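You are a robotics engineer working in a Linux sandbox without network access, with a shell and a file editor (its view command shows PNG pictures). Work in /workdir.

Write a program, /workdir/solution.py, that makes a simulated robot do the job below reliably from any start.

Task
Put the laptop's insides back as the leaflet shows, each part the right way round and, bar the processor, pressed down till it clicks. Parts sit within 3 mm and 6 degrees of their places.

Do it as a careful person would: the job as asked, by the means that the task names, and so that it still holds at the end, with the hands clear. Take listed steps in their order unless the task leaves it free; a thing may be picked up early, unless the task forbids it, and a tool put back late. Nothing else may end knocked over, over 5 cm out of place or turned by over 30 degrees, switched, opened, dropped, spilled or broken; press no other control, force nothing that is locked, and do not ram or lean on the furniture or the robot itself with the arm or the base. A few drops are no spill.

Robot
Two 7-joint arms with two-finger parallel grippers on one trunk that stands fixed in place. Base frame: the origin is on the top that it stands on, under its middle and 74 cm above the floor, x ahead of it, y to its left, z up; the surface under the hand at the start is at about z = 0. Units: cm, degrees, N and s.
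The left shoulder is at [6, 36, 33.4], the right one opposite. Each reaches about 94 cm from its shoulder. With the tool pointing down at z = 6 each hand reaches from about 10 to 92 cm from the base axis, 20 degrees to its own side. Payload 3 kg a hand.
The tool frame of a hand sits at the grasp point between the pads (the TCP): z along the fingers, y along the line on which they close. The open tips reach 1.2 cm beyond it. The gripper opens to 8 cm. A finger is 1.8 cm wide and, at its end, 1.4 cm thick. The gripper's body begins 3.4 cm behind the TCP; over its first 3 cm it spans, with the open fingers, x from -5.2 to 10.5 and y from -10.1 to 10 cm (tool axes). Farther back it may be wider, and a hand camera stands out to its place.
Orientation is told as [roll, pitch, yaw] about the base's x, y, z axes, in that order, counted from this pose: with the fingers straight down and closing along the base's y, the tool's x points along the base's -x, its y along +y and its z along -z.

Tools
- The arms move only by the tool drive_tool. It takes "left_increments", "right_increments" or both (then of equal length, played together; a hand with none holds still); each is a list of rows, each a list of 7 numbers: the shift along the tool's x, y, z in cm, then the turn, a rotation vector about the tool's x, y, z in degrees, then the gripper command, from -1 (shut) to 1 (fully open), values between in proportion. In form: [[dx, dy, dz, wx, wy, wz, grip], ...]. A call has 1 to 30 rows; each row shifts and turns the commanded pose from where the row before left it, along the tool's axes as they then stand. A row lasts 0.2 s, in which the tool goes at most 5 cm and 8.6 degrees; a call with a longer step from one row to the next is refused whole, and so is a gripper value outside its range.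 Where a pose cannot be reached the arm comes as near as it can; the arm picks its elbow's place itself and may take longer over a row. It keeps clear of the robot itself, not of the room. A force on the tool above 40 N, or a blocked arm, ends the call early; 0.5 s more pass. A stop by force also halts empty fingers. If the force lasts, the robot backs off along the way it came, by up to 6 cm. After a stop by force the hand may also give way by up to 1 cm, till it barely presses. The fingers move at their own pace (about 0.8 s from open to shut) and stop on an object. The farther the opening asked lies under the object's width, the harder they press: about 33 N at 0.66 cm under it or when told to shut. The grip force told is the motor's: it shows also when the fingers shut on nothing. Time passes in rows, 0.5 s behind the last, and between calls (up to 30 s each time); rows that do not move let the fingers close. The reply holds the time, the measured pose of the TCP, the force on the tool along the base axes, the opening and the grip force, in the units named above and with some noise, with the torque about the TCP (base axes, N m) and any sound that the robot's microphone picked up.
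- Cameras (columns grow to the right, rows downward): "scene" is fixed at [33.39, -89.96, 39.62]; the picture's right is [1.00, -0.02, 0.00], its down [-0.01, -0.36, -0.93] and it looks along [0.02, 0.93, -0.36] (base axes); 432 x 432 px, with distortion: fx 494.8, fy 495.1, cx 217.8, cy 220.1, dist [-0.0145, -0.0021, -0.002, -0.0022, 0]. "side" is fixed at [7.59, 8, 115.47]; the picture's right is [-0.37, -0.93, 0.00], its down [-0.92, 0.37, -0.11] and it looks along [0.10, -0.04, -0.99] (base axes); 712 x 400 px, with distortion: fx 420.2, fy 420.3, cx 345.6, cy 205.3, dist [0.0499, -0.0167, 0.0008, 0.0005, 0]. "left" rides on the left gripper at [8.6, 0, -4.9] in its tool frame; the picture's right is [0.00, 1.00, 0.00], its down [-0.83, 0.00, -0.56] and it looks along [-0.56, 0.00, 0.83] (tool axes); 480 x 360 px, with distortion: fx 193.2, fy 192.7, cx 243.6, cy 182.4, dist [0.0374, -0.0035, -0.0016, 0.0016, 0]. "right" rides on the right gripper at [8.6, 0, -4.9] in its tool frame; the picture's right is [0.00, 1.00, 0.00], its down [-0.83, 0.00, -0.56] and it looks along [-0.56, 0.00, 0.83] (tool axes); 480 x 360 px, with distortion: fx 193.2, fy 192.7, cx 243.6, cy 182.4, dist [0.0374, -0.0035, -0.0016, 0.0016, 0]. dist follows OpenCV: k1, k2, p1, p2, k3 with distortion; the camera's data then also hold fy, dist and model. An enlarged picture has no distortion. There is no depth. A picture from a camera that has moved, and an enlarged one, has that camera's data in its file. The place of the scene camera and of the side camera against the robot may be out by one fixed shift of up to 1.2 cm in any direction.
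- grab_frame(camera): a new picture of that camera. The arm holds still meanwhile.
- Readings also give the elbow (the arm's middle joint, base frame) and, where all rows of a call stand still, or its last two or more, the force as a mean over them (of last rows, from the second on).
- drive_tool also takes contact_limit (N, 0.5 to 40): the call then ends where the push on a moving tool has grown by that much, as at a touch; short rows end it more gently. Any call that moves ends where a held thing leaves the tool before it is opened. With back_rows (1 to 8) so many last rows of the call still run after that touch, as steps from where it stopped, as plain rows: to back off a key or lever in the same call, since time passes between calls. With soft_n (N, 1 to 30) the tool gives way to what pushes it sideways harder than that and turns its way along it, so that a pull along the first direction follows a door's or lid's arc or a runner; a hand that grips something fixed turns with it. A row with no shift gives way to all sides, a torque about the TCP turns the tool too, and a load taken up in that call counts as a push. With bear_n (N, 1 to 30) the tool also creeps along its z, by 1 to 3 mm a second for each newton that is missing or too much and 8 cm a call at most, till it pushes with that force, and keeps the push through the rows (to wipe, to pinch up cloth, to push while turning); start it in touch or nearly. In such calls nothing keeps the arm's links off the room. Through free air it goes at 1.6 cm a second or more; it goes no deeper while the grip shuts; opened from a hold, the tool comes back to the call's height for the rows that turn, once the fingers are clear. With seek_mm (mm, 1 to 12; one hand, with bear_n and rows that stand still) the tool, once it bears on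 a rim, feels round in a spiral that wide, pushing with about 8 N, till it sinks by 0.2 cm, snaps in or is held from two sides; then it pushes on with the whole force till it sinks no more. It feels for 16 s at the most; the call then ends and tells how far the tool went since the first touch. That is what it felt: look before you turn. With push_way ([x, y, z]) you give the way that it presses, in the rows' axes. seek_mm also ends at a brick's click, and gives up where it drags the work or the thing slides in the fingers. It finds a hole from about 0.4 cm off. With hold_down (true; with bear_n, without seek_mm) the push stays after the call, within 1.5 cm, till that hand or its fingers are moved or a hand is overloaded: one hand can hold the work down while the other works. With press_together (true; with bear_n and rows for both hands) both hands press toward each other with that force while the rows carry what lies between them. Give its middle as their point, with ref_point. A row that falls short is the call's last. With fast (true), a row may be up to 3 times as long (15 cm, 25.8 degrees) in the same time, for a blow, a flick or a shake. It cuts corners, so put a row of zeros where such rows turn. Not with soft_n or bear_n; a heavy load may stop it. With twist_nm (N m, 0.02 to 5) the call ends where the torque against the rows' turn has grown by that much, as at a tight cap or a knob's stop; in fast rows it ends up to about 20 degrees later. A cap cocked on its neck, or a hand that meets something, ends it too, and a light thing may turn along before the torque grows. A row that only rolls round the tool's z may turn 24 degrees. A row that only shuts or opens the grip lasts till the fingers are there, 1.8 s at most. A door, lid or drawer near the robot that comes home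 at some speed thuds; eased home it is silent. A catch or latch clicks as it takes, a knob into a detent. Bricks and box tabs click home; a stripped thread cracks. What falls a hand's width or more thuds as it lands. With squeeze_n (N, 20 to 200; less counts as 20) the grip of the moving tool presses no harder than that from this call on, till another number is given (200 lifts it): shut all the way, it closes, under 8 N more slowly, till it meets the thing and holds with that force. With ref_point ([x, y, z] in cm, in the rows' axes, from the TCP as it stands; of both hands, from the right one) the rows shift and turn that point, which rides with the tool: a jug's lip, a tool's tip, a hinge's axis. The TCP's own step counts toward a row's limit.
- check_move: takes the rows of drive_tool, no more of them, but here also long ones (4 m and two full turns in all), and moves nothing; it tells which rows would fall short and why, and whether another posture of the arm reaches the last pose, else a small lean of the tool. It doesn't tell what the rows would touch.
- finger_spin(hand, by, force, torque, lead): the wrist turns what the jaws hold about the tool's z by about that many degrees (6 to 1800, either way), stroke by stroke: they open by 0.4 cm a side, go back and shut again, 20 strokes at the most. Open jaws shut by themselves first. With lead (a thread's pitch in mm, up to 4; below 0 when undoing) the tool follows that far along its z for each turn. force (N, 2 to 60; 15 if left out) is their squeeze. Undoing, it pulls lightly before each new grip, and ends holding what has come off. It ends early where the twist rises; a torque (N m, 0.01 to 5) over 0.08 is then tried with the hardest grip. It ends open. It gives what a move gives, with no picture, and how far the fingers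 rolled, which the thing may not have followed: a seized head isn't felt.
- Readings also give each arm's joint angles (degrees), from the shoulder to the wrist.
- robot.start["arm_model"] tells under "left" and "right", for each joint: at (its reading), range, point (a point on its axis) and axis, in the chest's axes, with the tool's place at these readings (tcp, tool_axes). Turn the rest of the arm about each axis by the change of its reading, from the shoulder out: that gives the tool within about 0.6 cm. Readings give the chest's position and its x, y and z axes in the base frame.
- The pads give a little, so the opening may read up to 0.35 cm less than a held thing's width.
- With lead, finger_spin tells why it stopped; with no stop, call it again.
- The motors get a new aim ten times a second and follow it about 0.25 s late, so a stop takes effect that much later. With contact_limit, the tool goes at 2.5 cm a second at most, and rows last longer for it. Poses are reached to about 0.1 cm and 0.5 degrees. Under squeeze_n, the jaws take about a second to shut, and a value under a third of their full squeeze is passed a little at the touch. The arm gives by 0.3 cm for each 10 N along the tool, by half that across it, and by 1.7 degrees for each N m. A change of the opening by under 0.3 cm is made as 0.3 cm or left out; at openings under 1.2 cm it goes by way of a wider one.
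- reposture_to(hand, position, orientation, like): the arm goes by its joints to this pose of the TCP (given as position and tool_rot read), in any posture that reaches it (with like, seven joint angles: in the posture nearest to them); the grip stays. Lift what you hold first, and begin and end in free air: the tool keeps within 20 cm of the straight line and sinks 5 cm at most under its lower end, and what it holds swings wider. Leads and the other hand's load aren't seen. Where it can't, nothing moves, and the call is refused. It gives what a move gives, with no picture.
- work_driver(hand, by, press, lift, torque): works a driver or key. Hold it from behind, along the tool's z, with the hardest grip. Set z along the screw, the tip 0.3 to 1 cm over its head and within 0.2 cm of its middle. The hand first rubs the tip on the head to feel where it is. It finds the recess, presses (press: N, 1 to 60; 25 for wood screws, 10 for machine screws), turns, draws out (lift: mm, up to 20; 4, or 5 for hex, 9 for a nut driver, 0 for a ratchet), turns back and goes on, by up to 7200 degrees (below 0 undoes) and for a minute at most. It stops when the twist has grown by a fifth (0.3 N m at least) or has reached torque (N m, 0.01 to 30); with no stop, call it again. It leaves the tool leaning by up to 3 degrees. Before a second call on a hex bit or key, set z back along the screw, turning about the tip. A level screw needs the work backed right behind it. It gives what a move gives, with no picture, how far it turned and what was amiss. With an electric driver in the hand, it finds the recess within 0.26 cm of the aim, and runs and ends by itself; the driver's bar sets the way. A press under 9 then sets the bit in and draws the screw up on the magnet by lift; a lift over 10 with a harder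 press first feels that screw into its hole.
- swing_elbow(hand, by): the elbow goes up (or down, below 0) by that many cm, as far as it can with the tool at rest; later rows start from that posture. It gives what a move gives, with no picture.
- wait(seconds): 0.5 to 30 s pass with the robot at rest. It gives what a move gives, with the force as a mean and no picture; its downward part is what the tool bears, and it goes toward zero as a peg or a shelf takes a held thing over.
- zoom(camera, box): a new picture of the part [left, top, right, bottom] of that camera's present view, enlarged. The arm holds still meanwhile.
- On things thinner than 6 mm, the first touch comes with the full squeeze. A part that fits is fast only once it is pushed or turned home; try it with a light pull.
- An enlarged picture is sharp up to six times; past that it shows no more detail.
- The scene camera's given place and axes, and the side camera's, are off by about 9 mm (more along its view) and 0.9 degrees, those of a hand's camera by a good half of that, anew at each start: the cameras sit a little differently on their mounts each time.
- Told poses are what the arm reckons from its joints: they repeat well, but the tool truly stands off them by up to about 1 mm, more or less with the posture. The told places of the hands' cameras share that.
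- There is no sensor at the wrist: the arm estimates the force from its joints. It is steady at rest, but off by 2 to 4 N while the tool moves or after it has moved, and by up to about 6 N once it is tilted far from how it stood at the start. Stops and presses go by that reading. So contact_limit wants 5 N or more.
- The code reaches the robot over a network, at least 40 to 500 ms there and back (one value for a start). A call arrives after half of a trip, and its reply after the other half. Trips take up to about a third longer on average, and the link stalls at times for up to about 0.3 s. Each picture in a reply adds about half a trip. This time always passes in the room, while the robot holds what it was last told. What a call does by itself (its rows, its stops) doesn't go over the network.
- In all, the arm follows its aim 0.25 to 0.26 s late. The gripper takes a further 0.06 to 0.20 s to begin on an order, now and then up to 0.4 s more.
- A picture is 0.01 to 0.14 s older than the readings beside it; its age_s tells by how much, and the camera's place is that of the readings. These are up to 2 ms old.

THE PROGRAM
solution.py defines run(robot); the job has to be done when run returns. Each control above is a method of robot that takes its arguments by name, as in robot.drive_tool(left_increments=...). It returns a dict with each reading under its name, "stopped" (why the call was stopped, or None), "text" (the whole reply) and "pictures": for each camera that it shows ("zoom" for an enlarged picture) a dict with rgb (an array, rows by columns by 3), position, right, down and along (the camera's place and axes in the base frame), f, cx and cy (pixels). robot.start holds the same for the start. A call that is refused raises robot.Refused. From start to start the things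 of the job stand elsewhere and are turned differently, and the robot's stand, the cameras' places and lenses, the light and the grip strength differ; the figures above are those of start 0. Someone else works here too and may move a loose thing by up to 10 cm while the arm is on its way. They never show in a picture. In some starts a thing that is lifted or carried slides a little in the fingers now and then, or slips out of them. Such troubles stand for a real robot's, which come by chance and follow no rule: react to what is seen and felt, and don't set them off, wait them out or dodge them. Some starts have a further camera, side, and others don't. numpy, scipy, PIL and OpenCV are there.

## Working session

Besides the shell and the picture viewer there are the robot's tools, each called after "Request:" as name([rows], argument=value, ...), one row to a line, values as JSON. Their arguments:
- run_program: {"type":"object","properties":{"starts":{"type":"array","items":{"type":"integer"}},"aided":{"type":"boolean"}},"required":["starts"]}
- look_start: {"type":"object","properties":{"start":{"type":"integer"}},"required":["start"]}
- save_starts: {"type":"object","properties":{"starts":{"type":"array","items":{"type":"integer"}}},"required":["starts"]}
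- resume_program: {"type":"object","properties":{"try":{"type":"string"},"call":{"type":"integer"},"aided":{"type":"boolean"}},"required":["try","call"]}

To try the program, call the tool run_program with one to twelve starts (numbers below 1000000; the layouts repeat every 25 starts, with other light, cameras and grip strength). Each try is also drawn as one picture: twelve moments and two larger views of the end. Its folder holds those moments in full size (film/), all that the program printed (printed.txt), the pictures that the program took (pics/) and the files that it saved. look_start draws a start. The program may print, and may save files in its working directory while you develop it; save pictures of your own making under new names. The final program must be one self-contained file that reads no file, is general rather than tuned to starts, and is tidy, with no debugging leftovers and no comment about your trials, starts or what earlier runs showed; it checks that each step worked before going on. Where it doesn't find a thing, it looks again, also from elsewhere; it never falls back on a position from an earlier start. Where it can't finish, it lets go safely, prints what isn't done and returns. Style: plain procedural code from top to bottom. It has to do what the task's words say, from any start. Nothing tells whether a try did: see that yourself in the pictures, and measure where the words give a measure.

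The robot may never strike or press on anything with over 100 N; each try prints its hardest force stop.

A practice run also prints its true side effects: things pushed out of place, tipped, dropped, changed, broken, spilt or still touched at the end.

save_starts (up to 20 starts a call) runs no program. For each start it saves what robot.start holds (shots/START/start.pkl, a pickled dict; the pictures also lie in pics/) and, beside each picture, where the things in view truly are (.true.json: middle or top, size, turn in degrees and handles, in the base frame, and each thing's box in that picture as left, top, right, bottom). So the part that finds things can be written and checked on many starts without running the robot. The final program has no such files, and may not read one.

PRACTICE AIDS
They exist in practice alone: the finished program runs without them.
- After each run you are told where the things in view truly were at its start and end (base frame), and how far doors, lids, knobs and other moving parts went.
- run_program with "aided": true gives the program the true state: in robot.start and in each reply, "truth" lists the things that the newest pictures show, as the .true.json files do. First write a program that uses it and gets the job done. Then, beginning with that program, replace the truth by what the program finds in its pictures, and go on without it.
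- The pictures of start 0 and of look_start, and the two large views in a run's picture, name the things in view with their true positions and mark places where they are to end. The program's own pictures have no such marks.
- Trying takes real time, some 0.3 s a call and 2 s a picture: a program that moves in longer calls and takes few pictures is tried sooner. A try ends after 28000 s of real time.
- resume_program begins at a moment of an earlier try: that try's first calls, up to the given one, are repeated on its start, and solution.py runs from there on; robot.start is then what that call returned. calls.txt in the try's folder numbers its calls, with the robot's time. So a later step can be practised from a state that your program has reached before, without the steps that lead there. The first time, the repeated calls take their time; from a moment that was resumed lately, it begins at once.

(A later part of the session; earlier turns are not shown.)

```bash
cd /workdir; cat src/a_geom.py src/b_models.py src/g_parts.py src/j_survey.py
```

```text
"""Puts a laptop's insides back into its case, in the order of the leaflet.

Lengths are in cm. A pose is a 4 x 4 matrix. In the frame of the case and of each
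seated part, x points to the right, y away from the robot and z up.
"""
from types import SimpleNamespace as Record

import cv2
import numpy as np
from scipy.ndimage import distance_transform_edt, map_coordinates, maximum_filter1d
from scipy.optimize import least_squares
from scipy.spatial import ConvexHull
from scipy.spatial.transform import Rotation

RANDOM = np.random.default_rng(0)
UP = np.array([0.0, 0.0, 1.0])


# ---------------------------------------------------------------- geometry

def unit(v):
    return v / np.maximum(np.linalg.norm(v, axis=-1, keepdims=True), 1e-9)


def dot(a, b):
    return np.sum(a * b, axis=-1)


def shift(x=0.0, y=0.0, z=0.0):
    pose = np.eye(4)
    pose[:3, 3] = x, y, z
    return pose


def turn(x=0.0, y=0.0, z=0.0):
    """The pose turned by this rotation vector, in degrees."""
    pose = np.eye(4)
    pose[:3, :3] = Rotation.from_rotvec([x, y, z], degrees=True).as_matrix()
    return pose


def inverse(pose):
    return np.linalg.inv(pose)


def apply(pose, points):
    return np.asarray(points, float) @ pose[:3, :3].T + pose[:3, 3]


def rotation_of(pose):
    return Rotation.from_matrix(pose[:3, :3]).as_rotvec(degrees=True)


def nudged(pose, step):
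    """The pose shifted by step[:3] and turned about its own origin by step[3:], in base axes."""
    result = turn(*step[3:]) @ pose
    result[:3, 3] = pose[:3, 3] + step[:3]
    return result


def difference(pose, start):
    """The step that nudges start to pose."""
    return np.r_[pose[:3, 3] - start[:3, 3], rotation_of(pose @ inverse(start))]


def gap(pose, other):
    """Distance and angle between two poses."""
    step = difference(pose, other)
    return np.linalg.norm(step[:3]), np.linalg.norm(step[3:])


def tilt_of(pose):
    return np.degrees(np.arccos(np.clip(pose[2, 2], -1, 1)))


# ---------------------------------------------------------------- shapes

def box(x0, x1, y0, y1, z0, z1, colour):
    """A solid is its corners and its colour. One without colour only hides and blocks."""
    return np.array([(x, y, z) for x in (x0, x1) for y in (y0, y1) for z in (z0, z1)], float), colour


def slab(x, y, width, depth, z0, z1, colour):
    return box(x - width / 2, x + width / 2, y - depth / 2, y + depth / 2, z0, z1, colour)


def rod(start, end, radius, colour):
    start, end = np.array(start, float), np.array(end, float)
    along = unit(end - start)
    across = unit(np.cross(along, [0.0, 1.0, 0.0] if abs(along[2]) > 0.9 else UP))
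    angles = np.arange(16)[:, None] * np.pi / 8
    ring = radius * (np.cos(angles) * across + np.sin(angles) * np.cross(along, across))
    return np.r_[start + ring, end + ring], colour


def disc(x, y, radius, z0, z1, colour):
    return rod((x, y, z0), (x, y, z1), radius, colour)


def prism(outline, z0, z1, colour):
    return np.array([(x, y, z) for x, y in outline for z in (z0, z1)], float), colour


def joined(*solids):
    return np.concatenate([corners for corners, _ in solids]), None


def shape(solids):
    """Faces and edges of a set of convex solids."""
    planes, owner, ends, sides = [], [], [], []
    for index, (corners, _) in enumerate(solids):
        hull = ConvexHull(corners)
        _, first, face = np.unique(np.round(hull.equations, 5), axis=0, return_index=True, return_inverse=True)
        face = face.ravel() + len(planes)
        planes += list(hull.equations[first])
        owner += [index] * len(first)
        for a, triangle in enumerate(hull.simplices):
            for k, b in enumerate(hull.neighbors[a]):
                if face[a] < face[b]:
                    ends.append(corners[np.delete(triangle, k)])
                    sides.append((face[a], face[b]))
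    owner = np.array(owner)
    corners = np.concatenate([corners for corners, _ in solids])
    colours = np.array([colour or (np.nan,) * 3 for _, colour in solids], float)
    rounding = np.array([min(0.1 * np.ptp(corners, axis=0).min(), 0.12) for corners, _ in solids])
    return Record(solids=solids, rounding=rounding[owner], planes=np.array(planes), owner=owner, ends=np.array(ends),
                  sides=np.array(sides), first=np.searchsorted(owner, np.arange(len(solids))), colours=colours[owner],
                  corners=corners, low=corners.min(0), high=corners.max(0))


def cast(body, origins, rays):
    """How far each ray goes till it meets the body, and which face it meets (-1 for none)."""
    rays = np.broadcast_to(rays, np.broadcast_shapes(np.shape(origins), np.shape(rays)))
    if len(rays) * len(body.planes) > 4e5:
        halves = zip(np.array_split(np.broadcast_to(origins, rays.shape), 2), np.array_split(rays, 2))
        return tuple(map(np.concatenate, zip(*[cast(body, *half) for half in halves])))
    normals = body.planes[:, :3].T.astype(np.float32)
    slope = rays.astype(np.float32) @ normals
    slope[np.abs(slope) < 1e-7] = 1e-7
    crossing = -(np.float32(origins) @ normals + np.float32(body.planes[:, 3])) / slope
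    entering = np.where(slope < 0, crossing, -np.inf)
    near = np.maximum.reduceat(entering, body.first, axis=1)
    far = np.minimum.reduceat(np.where(slope > 0, crossing, np.inf), body.first, axis=1)
    near[(near > far) | (far < 0)] = np.inf
    face = np.where(body.owner == near.argmin(1)[:, None], entering, -np.inf).argmax(1)
    depth = near.min(1)
    return depth, np.where(np.isfinite(depth), face, -1)
# ---------------------------------------------------------------- the laptop

BLACK, PAD, GREY, WHITE, STEEL = (50, 50, 48), (70, 70, 68), (125, 128, 127), (215, 213, 195), (175, 175, 170)
GREEN, TEAL, NAVY, BLUE, RED = (45, 115, 65), (25, 100, 125), (35, 80, 150), (20, 115, 180), (175, 55, 45)
FINS, HOLE, CHROME, PINK, PAPER = (120, 65, 30), (95, 95, 85), (215, 215, 210), (200, 145, 150), (205, 200, 185)
GOLD, YELLOW, ORANGE, COPPER, CREAM = (215, 175, 60), (195, 160, 30), (215, 150, 45), (195, 115, 55), (200, 190, 155)


def rounded(width, depth, radius):
    return [(sx * (width / 2 - radius * (1 - np.cos(a))), sy * (depth / 2 - radius * (1 - np.sin(a))))
            for sx in (-1, 1) for sy in (-1, 1) for a in np.radians([0, 30, 60, 90])]


def seat(x, y, width, depth, floor, top, guide_top, colour):
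    """A raised pad with a pair of guides at each corner."""
    solids = [slab(x, y, width - 0.06, depth - 0.06, floor, top, colour)]
    along_x, along_y = min(0.6, width / 4), min(0.6, depth / 4)
    for sx in (-1, 1):
        for sy in (-1, 1):
            solids += [slab(x + sx * (width - along_x) / 2, y + sy * (depth / 2 + 0.16), along_x, 0.18, floor, guide_top, None),
                       slab(x + sx * (width / 2 + 0.16), y + sy * (depth - along_y) / 2, 0.18, along_y, floor, guide_top, None)]
    return solids


PROCESSOR = [slab(0, 0, 3.5, 3.5, 0.08, 0.3, GREEN), slab(0, 0, 1.25, 1.58, 0.3, 0.39, STEEL),
             prism([(-1.72, -1.72), (-0.55, -1.72), (-1.72, -0.55)], 0.3, 0.31, GOLD), slab(0, 0, 3.2, 3.2, 0, 0.08, None)]
FAN = [prism(rounded(5.6, 5.6, 0.4), 0, 1.1, BLACK), box(-2.5, 2.5, 2.04, 2.75, 1.1, 1.11, ORANGE),
       disc(0, -0.3, 1.0, 1.1, 1.11, WHITE)]
DRIVE = [slab(0, 0, 7.8, 5.4, 0, 0.8, STEEL), box(-3.2, 2, -2, 2, 0.8, 0.82, WHITE),
         box(3.3, 3.91, -1.8, 1.8, 0.8, 0.82, BLACK)]
BATTERY = [slab(0, 0, 15, 5.4, 0, 0.9, BLACK), box(-5.83, -3.2, 1.72, 2.7, 0.9, 0.93, WHITE)]
SPEAKER = [slab(0, 0, 1.72, 4.74, 0, 1.1, BLACK), slab(0, 0, 1.2, 2.6, 1.1, 1.12, STEEL),
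           disc(0, 1.9, 0.32, 1.1, 1.15, BLUE), disc(0, -1.9, 0.32, 1.1, 1.15, BLUE)]
HINGE = [slab(0, 0, 3.2, 1.4, 0, 0.45, CHROME), rod((-1.2, 0, 0.8), (1.2, 0, 0.8), 0.45, CHROME)]
JACK = [slab(0, 0, 1.6, 1.4, 0, 1.2, YELLOW), box(0.3, 0.81, -0.71, 0.71, 1.1, 1.23, BLACK),
        rod((0.8, 0, 0.6), (0.81, 0, 0.6), 0.33, BLACK)]
PORTS = [slab(0, 0, 2.8, 4.0, 0.15, 0.32, RED), box(0, 1.4, 0.25, 1.65, 0.32, 1.0, STEEL),
         box(0, 1.4, -1.65, -0.25, 0.32, 1.0, STEEL), box(-1.15, -0.65, -0.8, 0.8, 0.32, 0.55, WHITE),
         slab(0, 0, 2.4, 3.6, 0, 0.15, None)]
MEMORY = [slab(0, 0, 6.8, 3.0, 0, 0.3, GREEN), box(-3.18, 3.18, -1.46, -1.1, 0.3, 0.31, GOLD),
          *[slab(x, 0.3, 1.22, 1.7, 0.3, 0.4, BLACK) for x in (-2.4, -0.8, 0.8, 2.4)]]
RADIO = [slab(0, 0, 3.0, 2.7, 0, 0.32, NAVY), box(-1.28, 1.28, -1.32, -0.97, 0.32, 0.33, GOLD),
         box(-1.1, 1.1, -0.5, 0.87, 0.32, 0.42, STEEL)]
COIN = [disc(0, 0, 1.0, 0, 0.32, CHROME), disc(0, 0, 0.7, 0.32, 0.33, WHITE)]
SINK = [slab(0, 0, 6.2, 3.0, 0, 0.22, STEEL), slab(0, 0, 2.55, 2.55, 0.22, 1.12, COPPER),
        rod((-1.3, 0.9, 0.65), (-3.95, 0.9, 0.65), 0.3, COPPER), rod((-3.85, 0.9, 0.65), (-6.05, -0.22, 0.65), 0.3, COPPER),
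        rod((-5.95, -0.22, 0.65), (-11.0, -0.22, 0.65), 0.3, COPPER), box(-11.17, -6.58, -0.94, 0.5, -1.25, 0.4, FINS),
        disc(-2.5, 0, 0.26, 0.22, 0.23, HOLE), disc(2.5, 0, 0.26, 0.22, 0.23, HOLE)]
BOARD = [slab(0, 0, 17, 10.5, 0, 0.13, TEAL), slab(-0.44, 1.23, 1.38, 2.97, 0.13, 1.31, STEEL),
         *[disc(-4.84 + x, 1.63, 0.17, 0.13, 1.75, GOLD) for x in (-2.5, 2.5)],
         *seat(-4.84, 1.63, 3.5, 3.5, 0.13, 0.52, 0.8, CREAM), *seat(4.57, 2.93, 6.8, 3.0, 0.13, 0.52, 0.8, PAD),
         *seat(4.57, -2.67, 6.8, 3.0, 0.13, 0.52, 0.8, PAD), *seat(-6.03, -3.48, 3.0, 2.7, 0.13, 0.52, 0.8, PAD),
         *seat(-1.26, -3.57, 2.0, 2.0, 0.13, 0.52, 0.8, PAD)]
CASE = [slab(0, 0, 34.4, 23.9, 0, 0.92, BLUE), prism(rounded(32, 22, 1.0), 0.92, 1.2, GREY),
        *[slab(0, side * 10.89, 30, 0.22, 1.2, 1.7, GREY) for side in (-1, 1)],
        *[slab(side * 15.89, 0, 0.22, 20, 1.2, 1.7, GREY) for side in (-1, 1)],
        *[slab(x, y, 0.9, 0.9, 1.2, 1.7, None) for x in (-15.5, 15.5) for y in (-10.5, 10.5)],
        *[disc(x, y, 0.3, 0.92, 1.02, STEEL) for x in (-16.6, 16.6) for y in (-11.38, 11.38)],
        *[slab(x, -2.7, 1.4, 1.8, 0.92, 1.9, STEEL) for x in (-16.37, 16.37)],
        *[disc(x, y, radius, 1.2, top, GOLD) for x, y in ((-6.41, 9.33), (9.35, 4.83), (1.77, 0.14))
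          for radius, top in ((0.42, 1.5), (0.18, 2.1))],
        *[slab(1.45 + x, 4.75 + y, 0.8, 0.8, 1.2, 1.5, GREY) for x, y in ((-7.5, -4.5), (7.5, -4.5), (0, 0), (7.5, 4.5))],
        *seat(-12.6, 9.37, 3.2, 1.4, 1.2, 1.28, 1.68, PAD), *seat(13.15, 9.37, 3.2, 1.4, 1.2, 1.28, 1.68, PAD),
        *seat(-12.2, 2.0, 5.6, 5.6, 1.2, 1.28, 1.68, PAD), *seat(14.55, 5.58, 1.6, 1.4, 1.2, 1.28, 1.68, PAD),
        *seat(13.95, 0.78, 2.8, 4.0, 1.2, 1.28, 1.68, PAD), *seat(-14.28, -6.78, 1.8, 4.8, 1.2, 1.28, 1.68, PAD),
        *seat(14.28, -6.78, 1.8, 4.8, 1.2, 1.28, 1.68, PAD), *seat(-8.12, -6.28, 7.8, 5.4, 1.2, 1.28, 1.68, PAD),
        *seat(4.47, -6.28, 15, 5.4, 1.2, 1.28, 1.68, PAD)]
CASE_EDGE, TRAY_EDGE = np.array([16.0, 11.0]), np.array([17.2, 11.95])
MATS = [slab(-30.8, 0.5, 24, 29.5, 0, 0.2, PINK), slab(30.8, 0.5, 24, 29.5, 0, 0.2, PINK),
        slab(-23.5, -1.3, 4.4, 2.3, 0.2, 1.6, PINK),
        *[slab(x, y, width, depth, 0.2, 0.8, PINK) for x, y, width, depth in (
            (-29.5, 9.4, 14.4, 8.5), (-38.6, -1.35, 1.1, 1.1), (-33.65, -10.55, 6.4, 4.8), (-23.5, -10.55, 5, 5),
            (28, 10.95, 14.4, 4.75), (21.5, 2.5, 1.15, 4.2), (26.75, 2.5, 1.15, 4.2), (33, 2.5, 1.1, 2.65),
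            (38, 2.5, 1.1, 2.65), (22.2, -5.1, 2.9, 2.9), (28.95, -5.1, 2.45, 2.15), (35.5, -5.1, 2.25, 3.4),
            (41, -5.1, 1.35, 1.35), (23.9, -11.85, 6.2, 2.4), (34.1, -11.85, 6.2, 2.4))]]
LEAFLET = [(np.r_[box(-21, 21, 0, 0.35, 0, 0.2, None)[0], box(-21, 21, 15, 15.35, 25.3, 25.5, None)[0]], PAPER),
           box(-21, 21, 0.3, 19.8, 0, 0.25, PAPER)]
SURROUNDINGS = [joined(box(52.5, 85, 18, 38, 0, 0.4, None), box(52.5, 85, 33, 38, 25, 26, None)),  # the other kit
                box(48.6, 85, -14.3, -6.5, 0, 2.4, None), box(53.3, 85, 9.3, 16, 0, 2.4, None), box(59, 85, -7, 10, 0, 4, None),
                box(-100, 100, 36, 60, 0, 150, None)]  # wall
ROBOT_BODY = [*[disc(6, y, 7.6, 0, 45, None) for y in (-36, 36)], *[box(-10, 7.5, y - 9.6, y + 9.6, 0, 2, None) for y in (-36, 36)],
              *[box(-10, 5, y - 8, y + 8, 0, 14, None) for y in (-36, 36)], box(-10, 7, -6.5, 6.5, 0, 12, None), disc(0, 0, 5, 0, 120, None)]
# ---------------------------------------------------------------- the parts, in the order of the leaflet

UPRIGHT, UPSIDE_DOWN = [np.eye(4)], [turn(x=180)]
LEANING = [turn(x, y) for x, y in ((26, 0), (-26, 0), (0, 26), (0, -26))]
ON_SIDE = [turn(x, y) for x, y in ((90, 0), (-90, 0), (0, 90), (0, -90))]


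def kind_of_part(name, solids, period, handles, rests, base, *seats):
    """Period is the turn after which it looks the same; handles are the solids to grip it by; rests are odd ways to lie."""
    body = shape(solids)
    extent, middle = body.high - body.low, (body.low + body.high) / 2
    turns = [turn(*vector) for vector in Rotation.create_group("O").as_rotvec(degrees=True)]
    twins = [shift(*middle) @ pose @ shift(*-middle) for pose in turns if np.all(np.abs(np.abs(apply(pose, extent)) - extent) < 0.45)]
    return Record(name=name, body=body, period=period, handles=handles, rests=rests, base=base, twins=twins,
                  seats=[shift(*seat) for seat in seats], points=skin(solids, 1.0), size=float(extent.max()), middle=middle,
                  plain=solids[0][1] == CHROME, refuted=[], leads=[])


KINDS = [kind_of_part("main board", BOARD, 360, [1], [], "case", (1.47, 4.75, 1.5)),
         kind_of_part("processor", PROCESSOR, 360, [0], LEANING, "board", (-4.84, 1.63, 0.52)),
         kind_of_part("cooling fan", FAN, 360, [0], LEANING, "case", (-12.2, 2.0, 1.28)),
         kind_of_part("heat sink", SINK, 360, [1, 5], LEANING[:2] + ON_SIDE[:2], "board", (-4.84, 1.63, 0.91)),
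         kind_of_part("coin cell", COIN, 30, [0], LEANING[:1], "board", (-1.26, -3.57, 0.52)),
         kind_of_part("radio card", RADIO, 360, [0], LEANING, "board", (-6.03, -3.48, 0.52)),
         kind_of_part("memory stick", MEMORY, 360, [0], LEANING[:2], "board", (4.57, 2.93, 0.52), (4.57, -2.67, 0.52)),
         kind_of_part("lid hinge", HINGE, 180, [1, 0], LEANING[::2] + [turn(x=105)], "case", (-12.6, 9.38, 1.28), (13.15, 9.38, 1.28)),
         kind_of_part("port board", PORTS, 360, [0, 1, 2], LEANING, "case", (13.95, 0.8, 1.28)),
         kind_of_part("power jack", JACK, 360, [0], LEANING + ON_SIDE, "case", (14.55, 5.58, 1.28)),
         kind_of_part("speaker", SPEAKER, 180, [0], LEANING[::2] + ON_SIDE[2:3], "case", (-14.29, -6.78, 1.28), (14.26, -6.78, 1.28)),
         kind_of_part("flat battery", BATTERY, 360, [0], [], "case", (4.48, -6.29, 1.28)),
         kind_of_part("hard drive", DRIVE, 360, [0], LEANING[:2], "case", (-8.12, -6.29, 1.28))]
BASES = {"case": shape(CASE), "board": KINDS[0].body}


def new_part(kind, seat):
    return Record(kind=kind, name=kind.name, seat=seat, pose=None, doubt=None, in_hand=None, seated=False, clicked=False, presses=0, tried=[])


def middle_of(part):
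    return apply(part.pose, part.kind.middle)


def about_middle(kind, pose, rotation):
    middle = shift(*apply(pose, kind.middle))
    return middle @ rotation @ inverse(middle) @ pose


def base_pose(hand, part):
    """The pose of the case or the board that takes the part, as this hand knows it."""
    return ROOM.case[hand] if part.kind.base == "case" else ROOM.case[hand] @ KINDS[0].seats[0]


def seat_poses(hand, part):
    return [base_pose(hand, part) @ part.seat @ turn(z=yaw) for yaw in range(0, 360, part.kind.period)]


def nearest_seat(hand, part):
    return min(seat_poses(hand, part), key=lambda seat: gap(seat, part.pose)[1])


def doubt_about(pose, frame, sizes):
    """Covariance of a pose that may have shifted along and turned about the frame's axes by those sizes."""
    axes = frame[:3, :3]
    lever = np.radians(np.cross(axes.T, pose[:3, 3] - frame[:3, 3])).T
    slopes = np.block([[axes, lever], [np.zeros((3, 3)), axes]]) * sizes
    return slopes @ slopes.T


def lies_over(other, body, pose):
    """Whether some of the other part is right above the body."""
    points = apply(inverse(pose) @ raised(other.pose, -0.15), other.kind.points)
    return bool(np.isfinite(cast(body, points, -pose[2, :3])[0]).any())
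# ---------------------------------------------------------------- looking for the case and the parts

def furnish(case, leaflet=None):
    """Enters the case, and the things that stand round it, into the map. Till it is found, the leaflet gets ample room."""
    ROOM.frame = shift(*case[:2, 3]) @ turn(z=heading_of(case @ DOWN)[0])
    stands = [ROOM.frame @ shift(x, 16.5) for x in (-4.5, 4.5)] if leaflet is None else [leaflet]
    ROOM.tall = [(shape(ROBOT_BODY), np.eye(4)), (shape(SURROUNDINGS), ROOM.frame), *[(shape([joined(*LEAFLET)]), pose) for pose in stands]]
    ROOM.fixed[:] = 0
    for body, pose in [*ROOM.tall, (shape(CASE + MATS), ROOM.frame)]:
        stamp(ROOM.fixed, body, pose)


def find_leaflet():
    """The pose of the leaflet's stand, from pictures of its lower corners, or None."""
    body = shape(LEAFLET)
    views = [view for x in (-23, 23) for view in views_of(apply(ROOM.frame, [x, 15, LEVEL]), 32, 36)]
    for view in views:
        view.hiding = view.hiding[:1]
    poses = [fit(body, ROOM.frame @ shift(x, 18.3) @ turn(z=yaw), views, [1, 1, 0.01, 0.01, 0.01, 2], (1.5, 0.8, 0.4))
             for x in (-4, -2, 0, 2, 4) for yaw in (-3, 0, 3)]
    best = max(poses, key=lambda pose: edge_score(body, pose, views, 0.15))
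    return best if edge_score(body, best, views, 0.15) > 0.3 else None


def find_case():
    case = BASES["case"]
    stamp(ROOM.fixed, shape(ROBOT_BODY), np.eye(4))
    use("right")
    for y in (-8, 8, -26):
        target = np.array([36, y, LEVEL])
        if not gets_to("right", aimed_at(target, 42, 0, 24)):
            continue
        view = picture_of("right", target, 80)
        poses = [fit(case, pose, [view], [0.5, 0.5, 0.5, 1, 1, 1], (1.5, 1.0, 0.5))
                 for _, pose in likely_poses(view, pattern_of(case, np.eye(4), 0.4), 360, 3)]
        poses = [pose @ turn(z=yaw) for pose in poses for yaw in (0, 180)]
        best = max(poses, key=lambda pose: evidence(case, pose, [view]))
        if evidence(case, best, [view]) > 0.25:
            return best
    raise Trouble("the case was not found")


def calibrate(hand, rough):
    """Looks at the case from several sides, to learn where it is and how this hand's camera sits and sees."""
    case, maps, middle, pairs = BASES["case"], height_maps(), apply(rough, [0, 0, 1.2]), []
    for distance in (22, 26, 30):
        use(hand)
        for yaw, pitch in ((-80, 30), (-80, 0), (0, 4), (0, 30), (80, 30), (80, 4)):
            pose = aimed_at(middle, distance, bearing(hand, middle) - SIDE[hand] * yaw, pitch)
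            if within_reach(hand, pose, maps) and gets_to(hand, pose, maps):
                pairs.append([picture_of(hand, apply(rough, [x, 0, 1.2]), 26) for x in (-8, 8)])
        if len(pairs) > 3:
            ROOM.case[hand], views = calibrate_mount(hand, case, rough, pairs), sum(pairs, [])
            own, seen = face_colours(case, ROOM.case[hand], views)
            WHITE_BALANCE[hand] *= 0.92 * np.array(GREY) / np.median(seen[np.all(own == GREY, axis=1)], axis=0)
            if edge_score(case, ROOM.case[hand], views) > 0.42:
                return views
    raise Trouble(f"the {hand} camera does not see the case clearly")


def known_things(kind):
    """Maps their heights and, from 0 to 1, how far they could pass for a part of this kind."""
    taken = np.zeros(MAP_SIZE, np.float32)
    stamp(taken, shape([solid for solid in CASE if solid[1] == STEEL] + [box(-100, -51, -40, 40, 0, 1, None)]), ROOM.frame)
    for part in ROOM.parts:
        if part.pose is not None:
            stamp(taken, shape(BOARD[1:2]) if part.name == "main board" else part.kind.body, raised(part.pose, 1))
    taken = np.maximum(0.5 * (taken > 0), 0.25 * kind.plain * (ROOM.fixed > 0.9))
    return Record(heights=height_maps().plain, taken=cv2.dilate(np.float32(taken), np.ones((5, 5))))


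def recognise(parts, views, together=False):
    """Searches the views for these parts, the large ones first. Those that are not seen are left without a pose."""
    for part in parts:
        part.pose = None
    for kind in sorted(KINDS, key=lambda kind: (kind.plain, -kind.size)):
        wanted = [part for part in parts if part.kind is kind]
        if not wanted or not views:
            continue
        known, found = known_things(kind), []
        for rests, enough in ((UPRIGHT, 0.5 + 0.1 * kind.plain), (kind.rests, 0.35), (UPSIDE_DOWN, 0)):
            found = distinct(kind, found + sightings(kind, views, rests, known, together))
            if sum(sighting.score > enough for sighting in found) >= len(wanted):
                break
        found = [sighting for sighting in found if sighting.score > 0.16]
        for part, sighting in zip(wanted, found):
            part.pose, part.doubt = sighting.pose, sighting.doubt
        if len(views) > 2:
            kind.leads = found[len(wanted):len(wanted) + 4]


def survey(round_number):
    """Looks all over the table for the loose parts, in each round from other places."""
    views, sway = [], (0, 8, -8)[round_number % 3]
    for row, across in enumerate((-44, -27, -9, 9, 27, 44)[::SIDE[ROBOT.busy]]):
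        for x in (12, 33, 55)[::1 if row % 2 else -1]:
            spots = np.array([(x + dx, ROOM.frame[1, 3] - across + sway + dy, LEVEL) for dx in range(-10, 11, 2) for dy in range(-10, 11, 2)])
            spots = spots[height_at(cv2.dilate(ROOM.fixed, np.ones((61, 61))), spots) < 2.5]
            if len(spots):
                target = min(spots, key=lambda spot: np.hypot(spot[0] - x, spot[1] - ROOM.frame[1, 3] + across - sway))
                views += views_of(target, 35, 45, turned=5 * sway)
    recognise([part for part in ROOM.parts if not part.seated], views)


def levelled(kind, pose, views):
    """The pose set level on the ground below it, if that suits the views as well."""
    axis = np.abs(pose[2, :3]).argmax()
    up = pose[:3, axis] * np.sign(pose[2, axis])
    level = about_middle(kind, pose, turn(*np.degrees(np.cross(up, UP))))
    ground = np.percentile(height_at(ROOM.fixed, apply(level, kind.points)), 70)
    rise = ground - apply(level, kind.body.corners)[:, 2].min()
    if up[2] < 0.99 or ground > 1 or abs(rise) > 0.25:
        return pose
    level = fit(kind.body, raised(level, rise), views, [0.2, 0.2, 0.005, 0.02, 0.02, 3], (0.15, 0.1))
    return level if evidence(kind.body, level, views) > 0.87 * evidence(kind.body, pose, views) else pose


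def ranked_fits(kind, starts, views):
    """The poses that suit the views near each of these rough ones, the best first. Every spot that looks wrong counts."""
    found = []
    for start in starts:
        doubt = doubt_about(start, shift(*apply(start, kind.middle)), np.array([0.25, 0.25, 0.25, 8, 8, 5]))
        pose = fit(kind.body, start, views, doubt, (0.6, 0.4, 0.25, 0.15, 0.1))
        own, seen = face_colours(kind.body, pose, views)
        found.append(Record(pose=pose, merit=credit(kind, pose, views) * (likeness(seen, own).sum() / (len(own) + 1)) ** 6))
    return sorted(found, key=lambda fitted: -fitted.merit)


def best_twin(kind, pose, views):
    """Of the poses in which the part has much the same outline as in this one, the one that suits the views best."""
    found = []
    for _ in range(2):
        twins = ranked_fits(kind, [pose @ twin for twin in kind.twins], views)[:4]
        leans = [about_middle(kind, twin.pose, turn(x, y)) for twin in twins for x, y in ((12, 0), (-12, 0), (0, 12), (0, -12))]
        found += twins + ranked_fits(kind, leans, views)
        pose = max(found, key=lambda fitted: fitted.merit).pose
    return pose


def examine(part):
    """Measures the part's pose from two close pictures, or from four if it lies oddly. Tells whether it is there."""
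    kind, place, turned = part.kind, middle_of(part), 60 * (len(part.kind.refuted) % 3)
    views = views_of(place, 13 + kind.size / 2, 1.3 * kind.size + 5, (-0.3, 0.3), turned=turned)
    if not views:
        part.pose = None
        return False
    best = fit(kind.body, part.pose, views, part.doubt, (0.6, 0.4, 0.25, 0.15, 0.1))
    if credit(kind, best, views) < 0.5:
        recognise([part], views, together=True)
        if part.pose is not None:
            best = max(best, fit(kind.body, part.pose, views, part.doubt, (0.15, 0.1)), key=lambda pose: credit(kind, pose, views))
    if credit(kind, best, views) > 0.22 and (credit(kind, best, views) < 0.45 or tilt_of(best) > 45):
        views += views_of(apply(best, kind.middle), 13 + kind.size / 2, 1.3 * kind.size + 5, (-0.4, 0.4), turned=turned - 90)
        best = best_twin(kind, best, views)
    part.pose = levelled(kind, best, views)
    part.doubt = doubt_about(part.pose, shift(*middle_of(part)), np.array([0.15, 0.15, 0.15, 3, 3, 3]))
    if credit(kind, part.pose, views) > (0.41 if kind.plain else 0.3):
        return True
    kind.refuted.append(place)
    part.pose = None
    return False


def is_found(part):
    """Examines the part's supposed place, and then other places where one of its kind may have shown."""
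    while part.pose is None or not examine(part):
        if not part.kind.leads:
            return False
        lead = part.kind.leads.pop(0)
        part.pose, part.doubt = lead.pose, lead.doubt
    return True


def locate(part):
    """Finds the part: where it was last seen, else near there, else anywhere on the table."""
    if part.pose is not None:
        place = middle_of(part)
        if examine(part):
            return
        recognise([part], views_of(place, 30, 38))
    for round_number in range(1, 6):
        if is_found(part):
            return
        if round_number < 5:
            survey(round_number)
    raise Trouble(f"the {part.name} was not found")
```

```bash
cd /workdir; sed -n 158,176p runs/036_start301/log.txt | cut -c1-220; cat v/ex.py; cat v/jk.py; cat src/x_log.py
```

```text
     HEARD [548 740s] drive_tool heard: snap
   bear [548 740s] 12 [-0.04  0.01 -0.14] [-4.5, -1.3, 12.7]
POWER JACK [549 742s]
   recognise [555 748s] 2 views cpu 1 [46.65 17.99  1.04] yaw -97 tilt 100
  examine [561 755s] power jack right True [46.58 17.39  0.93] yaw -96 tilt 101 ev 0.39 
  plan [561 755s] power jack right ASIDE [ 44.24 -40.79   0.64] yaw -135 tilt 33 w 1.40 [-0.8  0.   0.6] pitch -12 depth 0.55 drop 0.00 spread 0.9 cost 3.6
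   hold [570 777s] w 1.27 [-0.02  0.   -0.03] [ 0.01 -0.19  0.  ] 0.24
   hold [573 782s] w 1.27 [0.01 0.01 0.02] [-0.03 -0.06  0.04] 0.38
   release [577 787s] [0.04 0.03 0.08 0.08 0.22 0.39] [-1.9, -0.5, 0.0]
   recognise [585 794s] 2 views cpu 2 [ 44.27 -40.78   1.29] yaw 161 tilt 180
  examine [591 802s] power jack right True [ 44.3  -40.78   0.81] yaw 61 tilt 180 ev 0.50 
  plan [591 802s] power jack right ASIDE [ 46.01 -41.03   1.43] yaw 90 tilt 180 w 1.60 [0. 0. 0.] pitch 0 depth 1.10 drop 0.00 spread 0.9 cost 0.5
   hold [600 824s] w 1.51 [-0.03 -0.   -0.  ] [ 0.08  0.92 -0.07] 0.73
   hold [603 827s] w 1.51 [-0.02  0.01 -0.01] [ 0.07  0.58 -0.04] 0.60
   release [607 832s] [ 0.03 -0.05  0.01 -0.09 -0.04  0.05] [-1.1, 0.1, 3.3]
   recognise [615 840s] 2 views cpu 1 [ 45.95 -41.09   1.33] yaw -149 tilt 177
  examine [621 848s] power jack right True [ 46.01 -41.11   0.81] yaw -168 tilt 180 ev 0.37 
  plan [621 848s] power jack right ASIDE [ 46.01 -41.03   1.43] yaw 90 tilt 180 w 1.60 [0. 0. 0.] pitch 0 depth 1.10 drop 0.00 spread 0.9 cost 0.7
   hold [630 871s] w 1.51 [ 0.02 -0.01  0.03] [ 0.08 -0.05 -0.08] 0.59
# python3 v/ex.py RUN tag name from_call [count]  -> /tmp/a.png
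exec(open('/workdir/v/dev.py').read())
def stream(run):
    fh=open('/workdir/runs/%s/kept.pkl'%run,'rb')
    while True:
        try: yield pickle.load(fh)
        except Exception: return
def setup(run):
    leaf=None
    for tag,name,n,pose,views in stream(run):
        if tag=='case': ROOM.case[name]=pose
        if tag=='leaflet': leaf=pose; break
    furnish(nudged(ROOM.case["left"], difference(ROOM.case["right"], ROOM.case["left"]) / 2),leaf); ROOM.parts=[new_part(k,s) for k in KINDS for s in k.seats]; ROBOT.busy='right'
if __name__=='__main__':
    run,tag0,name0,n0=sys.argv[1:5]; cnt=int(sys.argv[5]) if len(sys.argv)>5 else 3; ims=[]; k=0
    for tag,name,n,pose,views in stream(run):
        if tag==tag0 and name0 in name and n>=int(n0) and k<cnt:
            k+=1
            for d in views:
                v=use_view(d); body=shape(LEAFLET) if tag=='leaflet' else kind(name).body
                im=overlay(body,pose,v,1.0) if pose is not None else np.ascontiguousarray(v.rgb[::-1,::-1,::-1])
                cv2.putText(im,'%d'%n,(5,20),0,0.7,(0,0,255),2); ims.append(im)
    tile(ims,3 if len(ims)!=4 else 2,'/tmp/a.png')
exec(open('/workdir/v/ex.py').read().split('\nif __na'+'me__')[0])
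import os
def cams(run):
    for tag,name,n,pose,views in stream(run):
        if tag=='case': use_view(views[0])
        if tag=='leaflet': break
def pic(run,n,hand,w=8):
    Z=[int(l.split()[0]) for l in open('/workdir/runs/%s/calls.txt'%run) if 'zoom' in l]; n=sorted(int(os.path.basename(f).split('_')[0]) for f in glob.glob('/workdir/runs/%s/pics/*_zoom.json'%run))[Z.index(n)]
    d=json.load(open('/workdir/runs/%s/pics/%03d_zoom.json'%(run,n))); d['rgb']=cv2.imread('/workdir/runs/%s/pics/%03d_zoom.png'%(run,n))[:,:,::-1]
    v=view_of(d,hand); v.hiding=[(hand_shape(w),v.told@inverse(CAMERA)),*ROOM.tall]; return v
def pp(p): return None if p is None else '%s yaw %.0f tilt %.0f'%(p[:3,3],heading_of(p@DOWN)[0],tilt_of(p))
def detail(K,p,views):
    own,seen=face_colours(K.body,p,views); al=likeness(seen,own)
    return 'mid %s x%s z%s edge %.2f col %.2f cred %.2f '%(apply(p,K.middle),p[:3,0].round(1),p[:3,2].round(1),edge_score(K.body,p,views,0.05),colour_score(K.body,p,views),credit(K,p,views))+' '.join('%d:%.2f(%d)'%(c[0],al[np.all(own==c,1)].mean(),np.all(own==c,1).sum()) for c in np.unique(own,axis=0))
if __name__=='__main__':
    run='035_start310'; setup(run); cams(run); K=kind('power jack'); ims=[]
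    for ns,place in (((735,738,744,747),(29.2,21.95,0.7)),((768,771),(46.8,43.8,0.8)),((783,786),(46.8,43.8,0.8)),((717,720,723,726),(31.3,22.3,0.9))):
        views=[pic(run,n,'left') for n in ns]
        starts=[shift(*place)@turn(z=dy)@turn(*v)@shift(*-K.middle) for v in Rotation.create_group("O").as_rotvec(degrees=True) for dy in (-8,8)]
        R=ranked_fits(K,starts,views); print(ns)
        for p in R[:6]: print('  ',detail(K,p,views))
        ims+=[overlay(K.body,R[0],v,1.0) for v in views]
    tile(ims,4,'/tmp/a.png')
import pickle, time as _time, traceback, builtins
_log=open('log.txt','w')
def log(*a): _log.write(' '.join(map(str,a))+'\n'); _log.flush()
def print(*a): log(*a); builtins.print(*a)
np.set_printoptions(precision=2,suppress=True,linewidth=170)
def pack(v): return dict(rgb=np.uint8(v.rgb),told=v.told,hand=v.hand,f=v.f,centre=v.centre,tool=v.hiding[0][1],w=v.w,mount=MOUNT[v.hand].copy(),wb=WHITE_BALANCE[v.hand].copy())
LIMIT=[2300]; NCALL=[0]; KEPT=[]; LAST=[]; TRUTH={}
def at(): return '[%d %.0fs]'%(NCALL[0],ROBOT.now['time_s'])
def pp(p): return None if p is None else '%s yaw %.0f tilt %.0f'%(p[:3,3],heading_of(p@DOWN)[0],tilt_of(p))
def wrap(name):
    def deco(g):
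        f=globals()[name]
        globals()[name]=lambda *a,**k: g(f,*a,**k)
    return deco
@wrap('call')
def _(f,control,**a):
    if ROBOT.now['time_s']>LIMIT[0]: raise RuntimeError('dev time limit')
    r=f(control,**a); NCALL[0]+=1
    for l in r['text'].splitlines():
        if l.startswith('heard'): log('     HEARD',at(),control,l)
    if control=='check_move' and 'every row is in reach' not in r['text']: log('     check',r['text'].split('(')[-1][:110])
    if r.get('stopped') and 'force on the tool changed' not in r['stopped']: log('     STOPPED',at(),control,r['stopped'][:150])
    return r
@wrap('picture_of')
def _(f,h,*a):
    v=f(h,*a); v.w=ROBOT.now[h+'_grip_width']; LAST.append(v); del LAST[:-30]; return v
def keep(tag,name,pose,views):
    KEPT.append((tag,name,NCALL[0],pose,[pack(v) for v in views]))
    with open('kept.pkl','ab') as fh: pickle.dump(KEPT.pop(),fh)
_init=Trouble.__init__
def _ti(self,*a): _init(self,*a); log('   TROUBLE',at(),str(a[0])[:200])
Trouble.__init__=_ti
@wrap('stretch')
def _(f,h,m): log('     stretch',at(),h,ROBOT.now[h+'_joint angles']); f(h,m)
@wrap('calibrate')
def _(f,h,r): v=f(h,r); log('calib',at(),h,pp(ROOM.case[h]),WHITE_BALANCE[h]); keep('case',h,ROOM.case[h],v); return v
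@wrap('recognise')
def _(f,parts,views,together=False):
    t=_time.process_time(); f(parts,views,together)
    if not together: keep('survey','',None,views)
    log('   recognise',at(),len(views),'views cpu %.0f'%(_time.process_time()-t),*['\n      %s %s'%(p.name,pp(None if p.pose is None else p.pose@shift(*p.kind.middle))) for p in parts] if not together else [pp(parts[0].pose)])
@wrap('examine')
def _(f,p):
    q=p.pose; r=f(p); keep('examine',p.name,p.pose if r else q,LAST[-2:])
    log('  examine',at(),p.name,ROBOT.busy,r,r and pp(p.pose@shift(*p.kind.middle)),r and 'ev %.2f'%credit(p.kind,p.pose,LAST[-2:]), difference(p.pose,nearest_seat(ROBOT.busy,p)) if r and gap(p.pose,nearest_seat(ROBOT.busy,p))[0]<2 else ''); return r
@wrap('install')
def _(f,p): log(p.name.upper(),at()); LIMIT[0]=min(3200,ROBOT.now['time_s']+1000); f(p)
@wrap('go_above')
def _(f,p,pl):
    g=pl.grip; log('  plan',at(),p.name,pl.hand,'SEAT' if pl.to_seat else 'ASIDE '+pp(pl.goal),'w %.2f'%g.width,g.frame[:3,3],'pitch',g.pitch,'depth %.2f drop %.2f spread %.1f cost %.1f'%(pl.depth,pl.drop,g.spread,pl.cost)); f(p,pl)
@wrap('check_hold')
def _(f,h,p,g):
    a=p.in_hand
    try: f(h,p,g)
    finally:
        keep('hold',p.name,tool_pose(h)@p.in_hand,LAST[-1:])
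        log('   hold',at(),'w %.2f'%ROBOT.now[h+'_grip_width'],p.in_hand[:3,3]-a[:3,3],rotation_of(p.in_hand@inverse(a)),'%.2f'%edge_score(p.kind.body,tool_pose(h)@p.in_hand,LAST[-1:]))
SEAT=[None]
@wrap('seat_as_seen')
def _(f,h,p,s): r=f(h,p,s); SEAT[0]=r; keep('seat',p.name,r@inverse(s)@base_pose(h,p),LAST[-1:]); log('   seat',difference(r,s)); return r
@wrap('release')
def _(f,h):
    L=ROBOT.held[h]; g=SEAT[0] if L.plan.to_seat and SEAT[0] is not None else L.plan.goal
    log('   release',at(),difference(tool_pose(h)@L.part.in_hand,g),ROBOT.now[h+'_force']); f(h)
@wrap('bear_down')
def _(f,h,n): a=tool_pose(h); f(h,n); log('   bear',at(),n,difference(tool_pose(h),a)[:3],ROBOT.now[h+'_force'])
@wrap('inspect')
def _(f):
    f(); keep('inspect','',None,LAST[-4:])
    for p in ROOM.parts: log('inspect',p.name,p.seated,difference(p.pose,nearest_seat(ROBOT.busy,p)))
@wrap('run')
def _(f,robot):
    try: f(robot)
    except Exception: log(traceback.format_exc()); builtins.print('CRASH')
    log('end',at(),'cpu %.0f'%_time.process_time())
@wrap('touch')
def _(f,h,t,*a): log('   touch',at(),h,pp(t@DOWN)); f(h,t,*a); log('   touched',at(),difference(tool_pose(h),t)[:3],ROBOT.now[h+'_force'])
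@wrap('plan_to_slide')
def _(f,p,m): r=f(p,m); log('  slideplan',at(),p.name,r and (r.hand,r.step[:3,3])); return r
def cc(p): return None if p is None else '%s yaw %.0f'%(apply(inverse(ROOM.frame),p[:3,3])[:2],heading_of(p@DOWN)[0]%180)
@wrap('sunken_pose')
def _(f,v,m,r,c):
    p=f(v,m,r,c); log('  sunken',at(),len(v),cc(p))
    if c<0.1: keep('sunken','processor',p,v)
    return p
@wrap('stroke')
def _(f,pl):
    y,l=heading_of(pl.tool); log('  stroke',at(),pl.hand,'step',(pl.step@ROOM.frame[:3,:3])[:2],'tip',apply(inverse(ROOM.frame),pl.tool[:3,3]+TIP*pl.tool[:3,2]),'yaw %.0f pitch %.0f cost %.1f'%(y,l[1],pl.cost))
    PUSH.clear(); r=f(pl); log('     '+' '.join(PUSH[::max(1,len(PUSH)//8)])); log('   stroked',at(),(r@ROOM.frame[:3,:3])[:2]); return r
PUSH=[]
@wrap('press_with')
def _(f,h,p,*a):
    r=f(h,p,*a); PUSH.append('%s%s'%(apply(inverse(ROOM.frame),tool_pose(h)[:3,3]),(ROBOT.now[h+'_force']@ROOM.frame[:3,:3]).round().astype(int))); return r
@wrap('find_leaflet')
def _(f):
    p=f(); keep('leaflet','',p,LAST[-2:]); log('leaflet',at(),cc(p),p is not None and edge_score(shape(LEAFLET),p,LAST[-2:],0.15)); return p
@wrap('draw_out')
def _(f,h,l): a=tool_pose(h); f(h,l); log('   draw_out',at(),difference(tool_pose(h),a),ROBOT.now[h+'_force'])
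@wrap('close_in')
def _(f,h,g,w,d):
    f(h,g,w,d)
    if len(d)==2 and abs(d[0]-d[1]-0.2)<1e-6: log('     hop',at(),difference(tool_pose(h),g)[:3])
TRACK=[]
@wrap('watch_sunken')
def _(f,p):
    r=f(p); TRACK.append(p.pose[:2,3].copy())
    if len(TRACK)>9 and np.linalg.norm(TRACK[-1]-TRACK[-9])<0.3: raise RuntimeError('dev: no progress')
    return r
```

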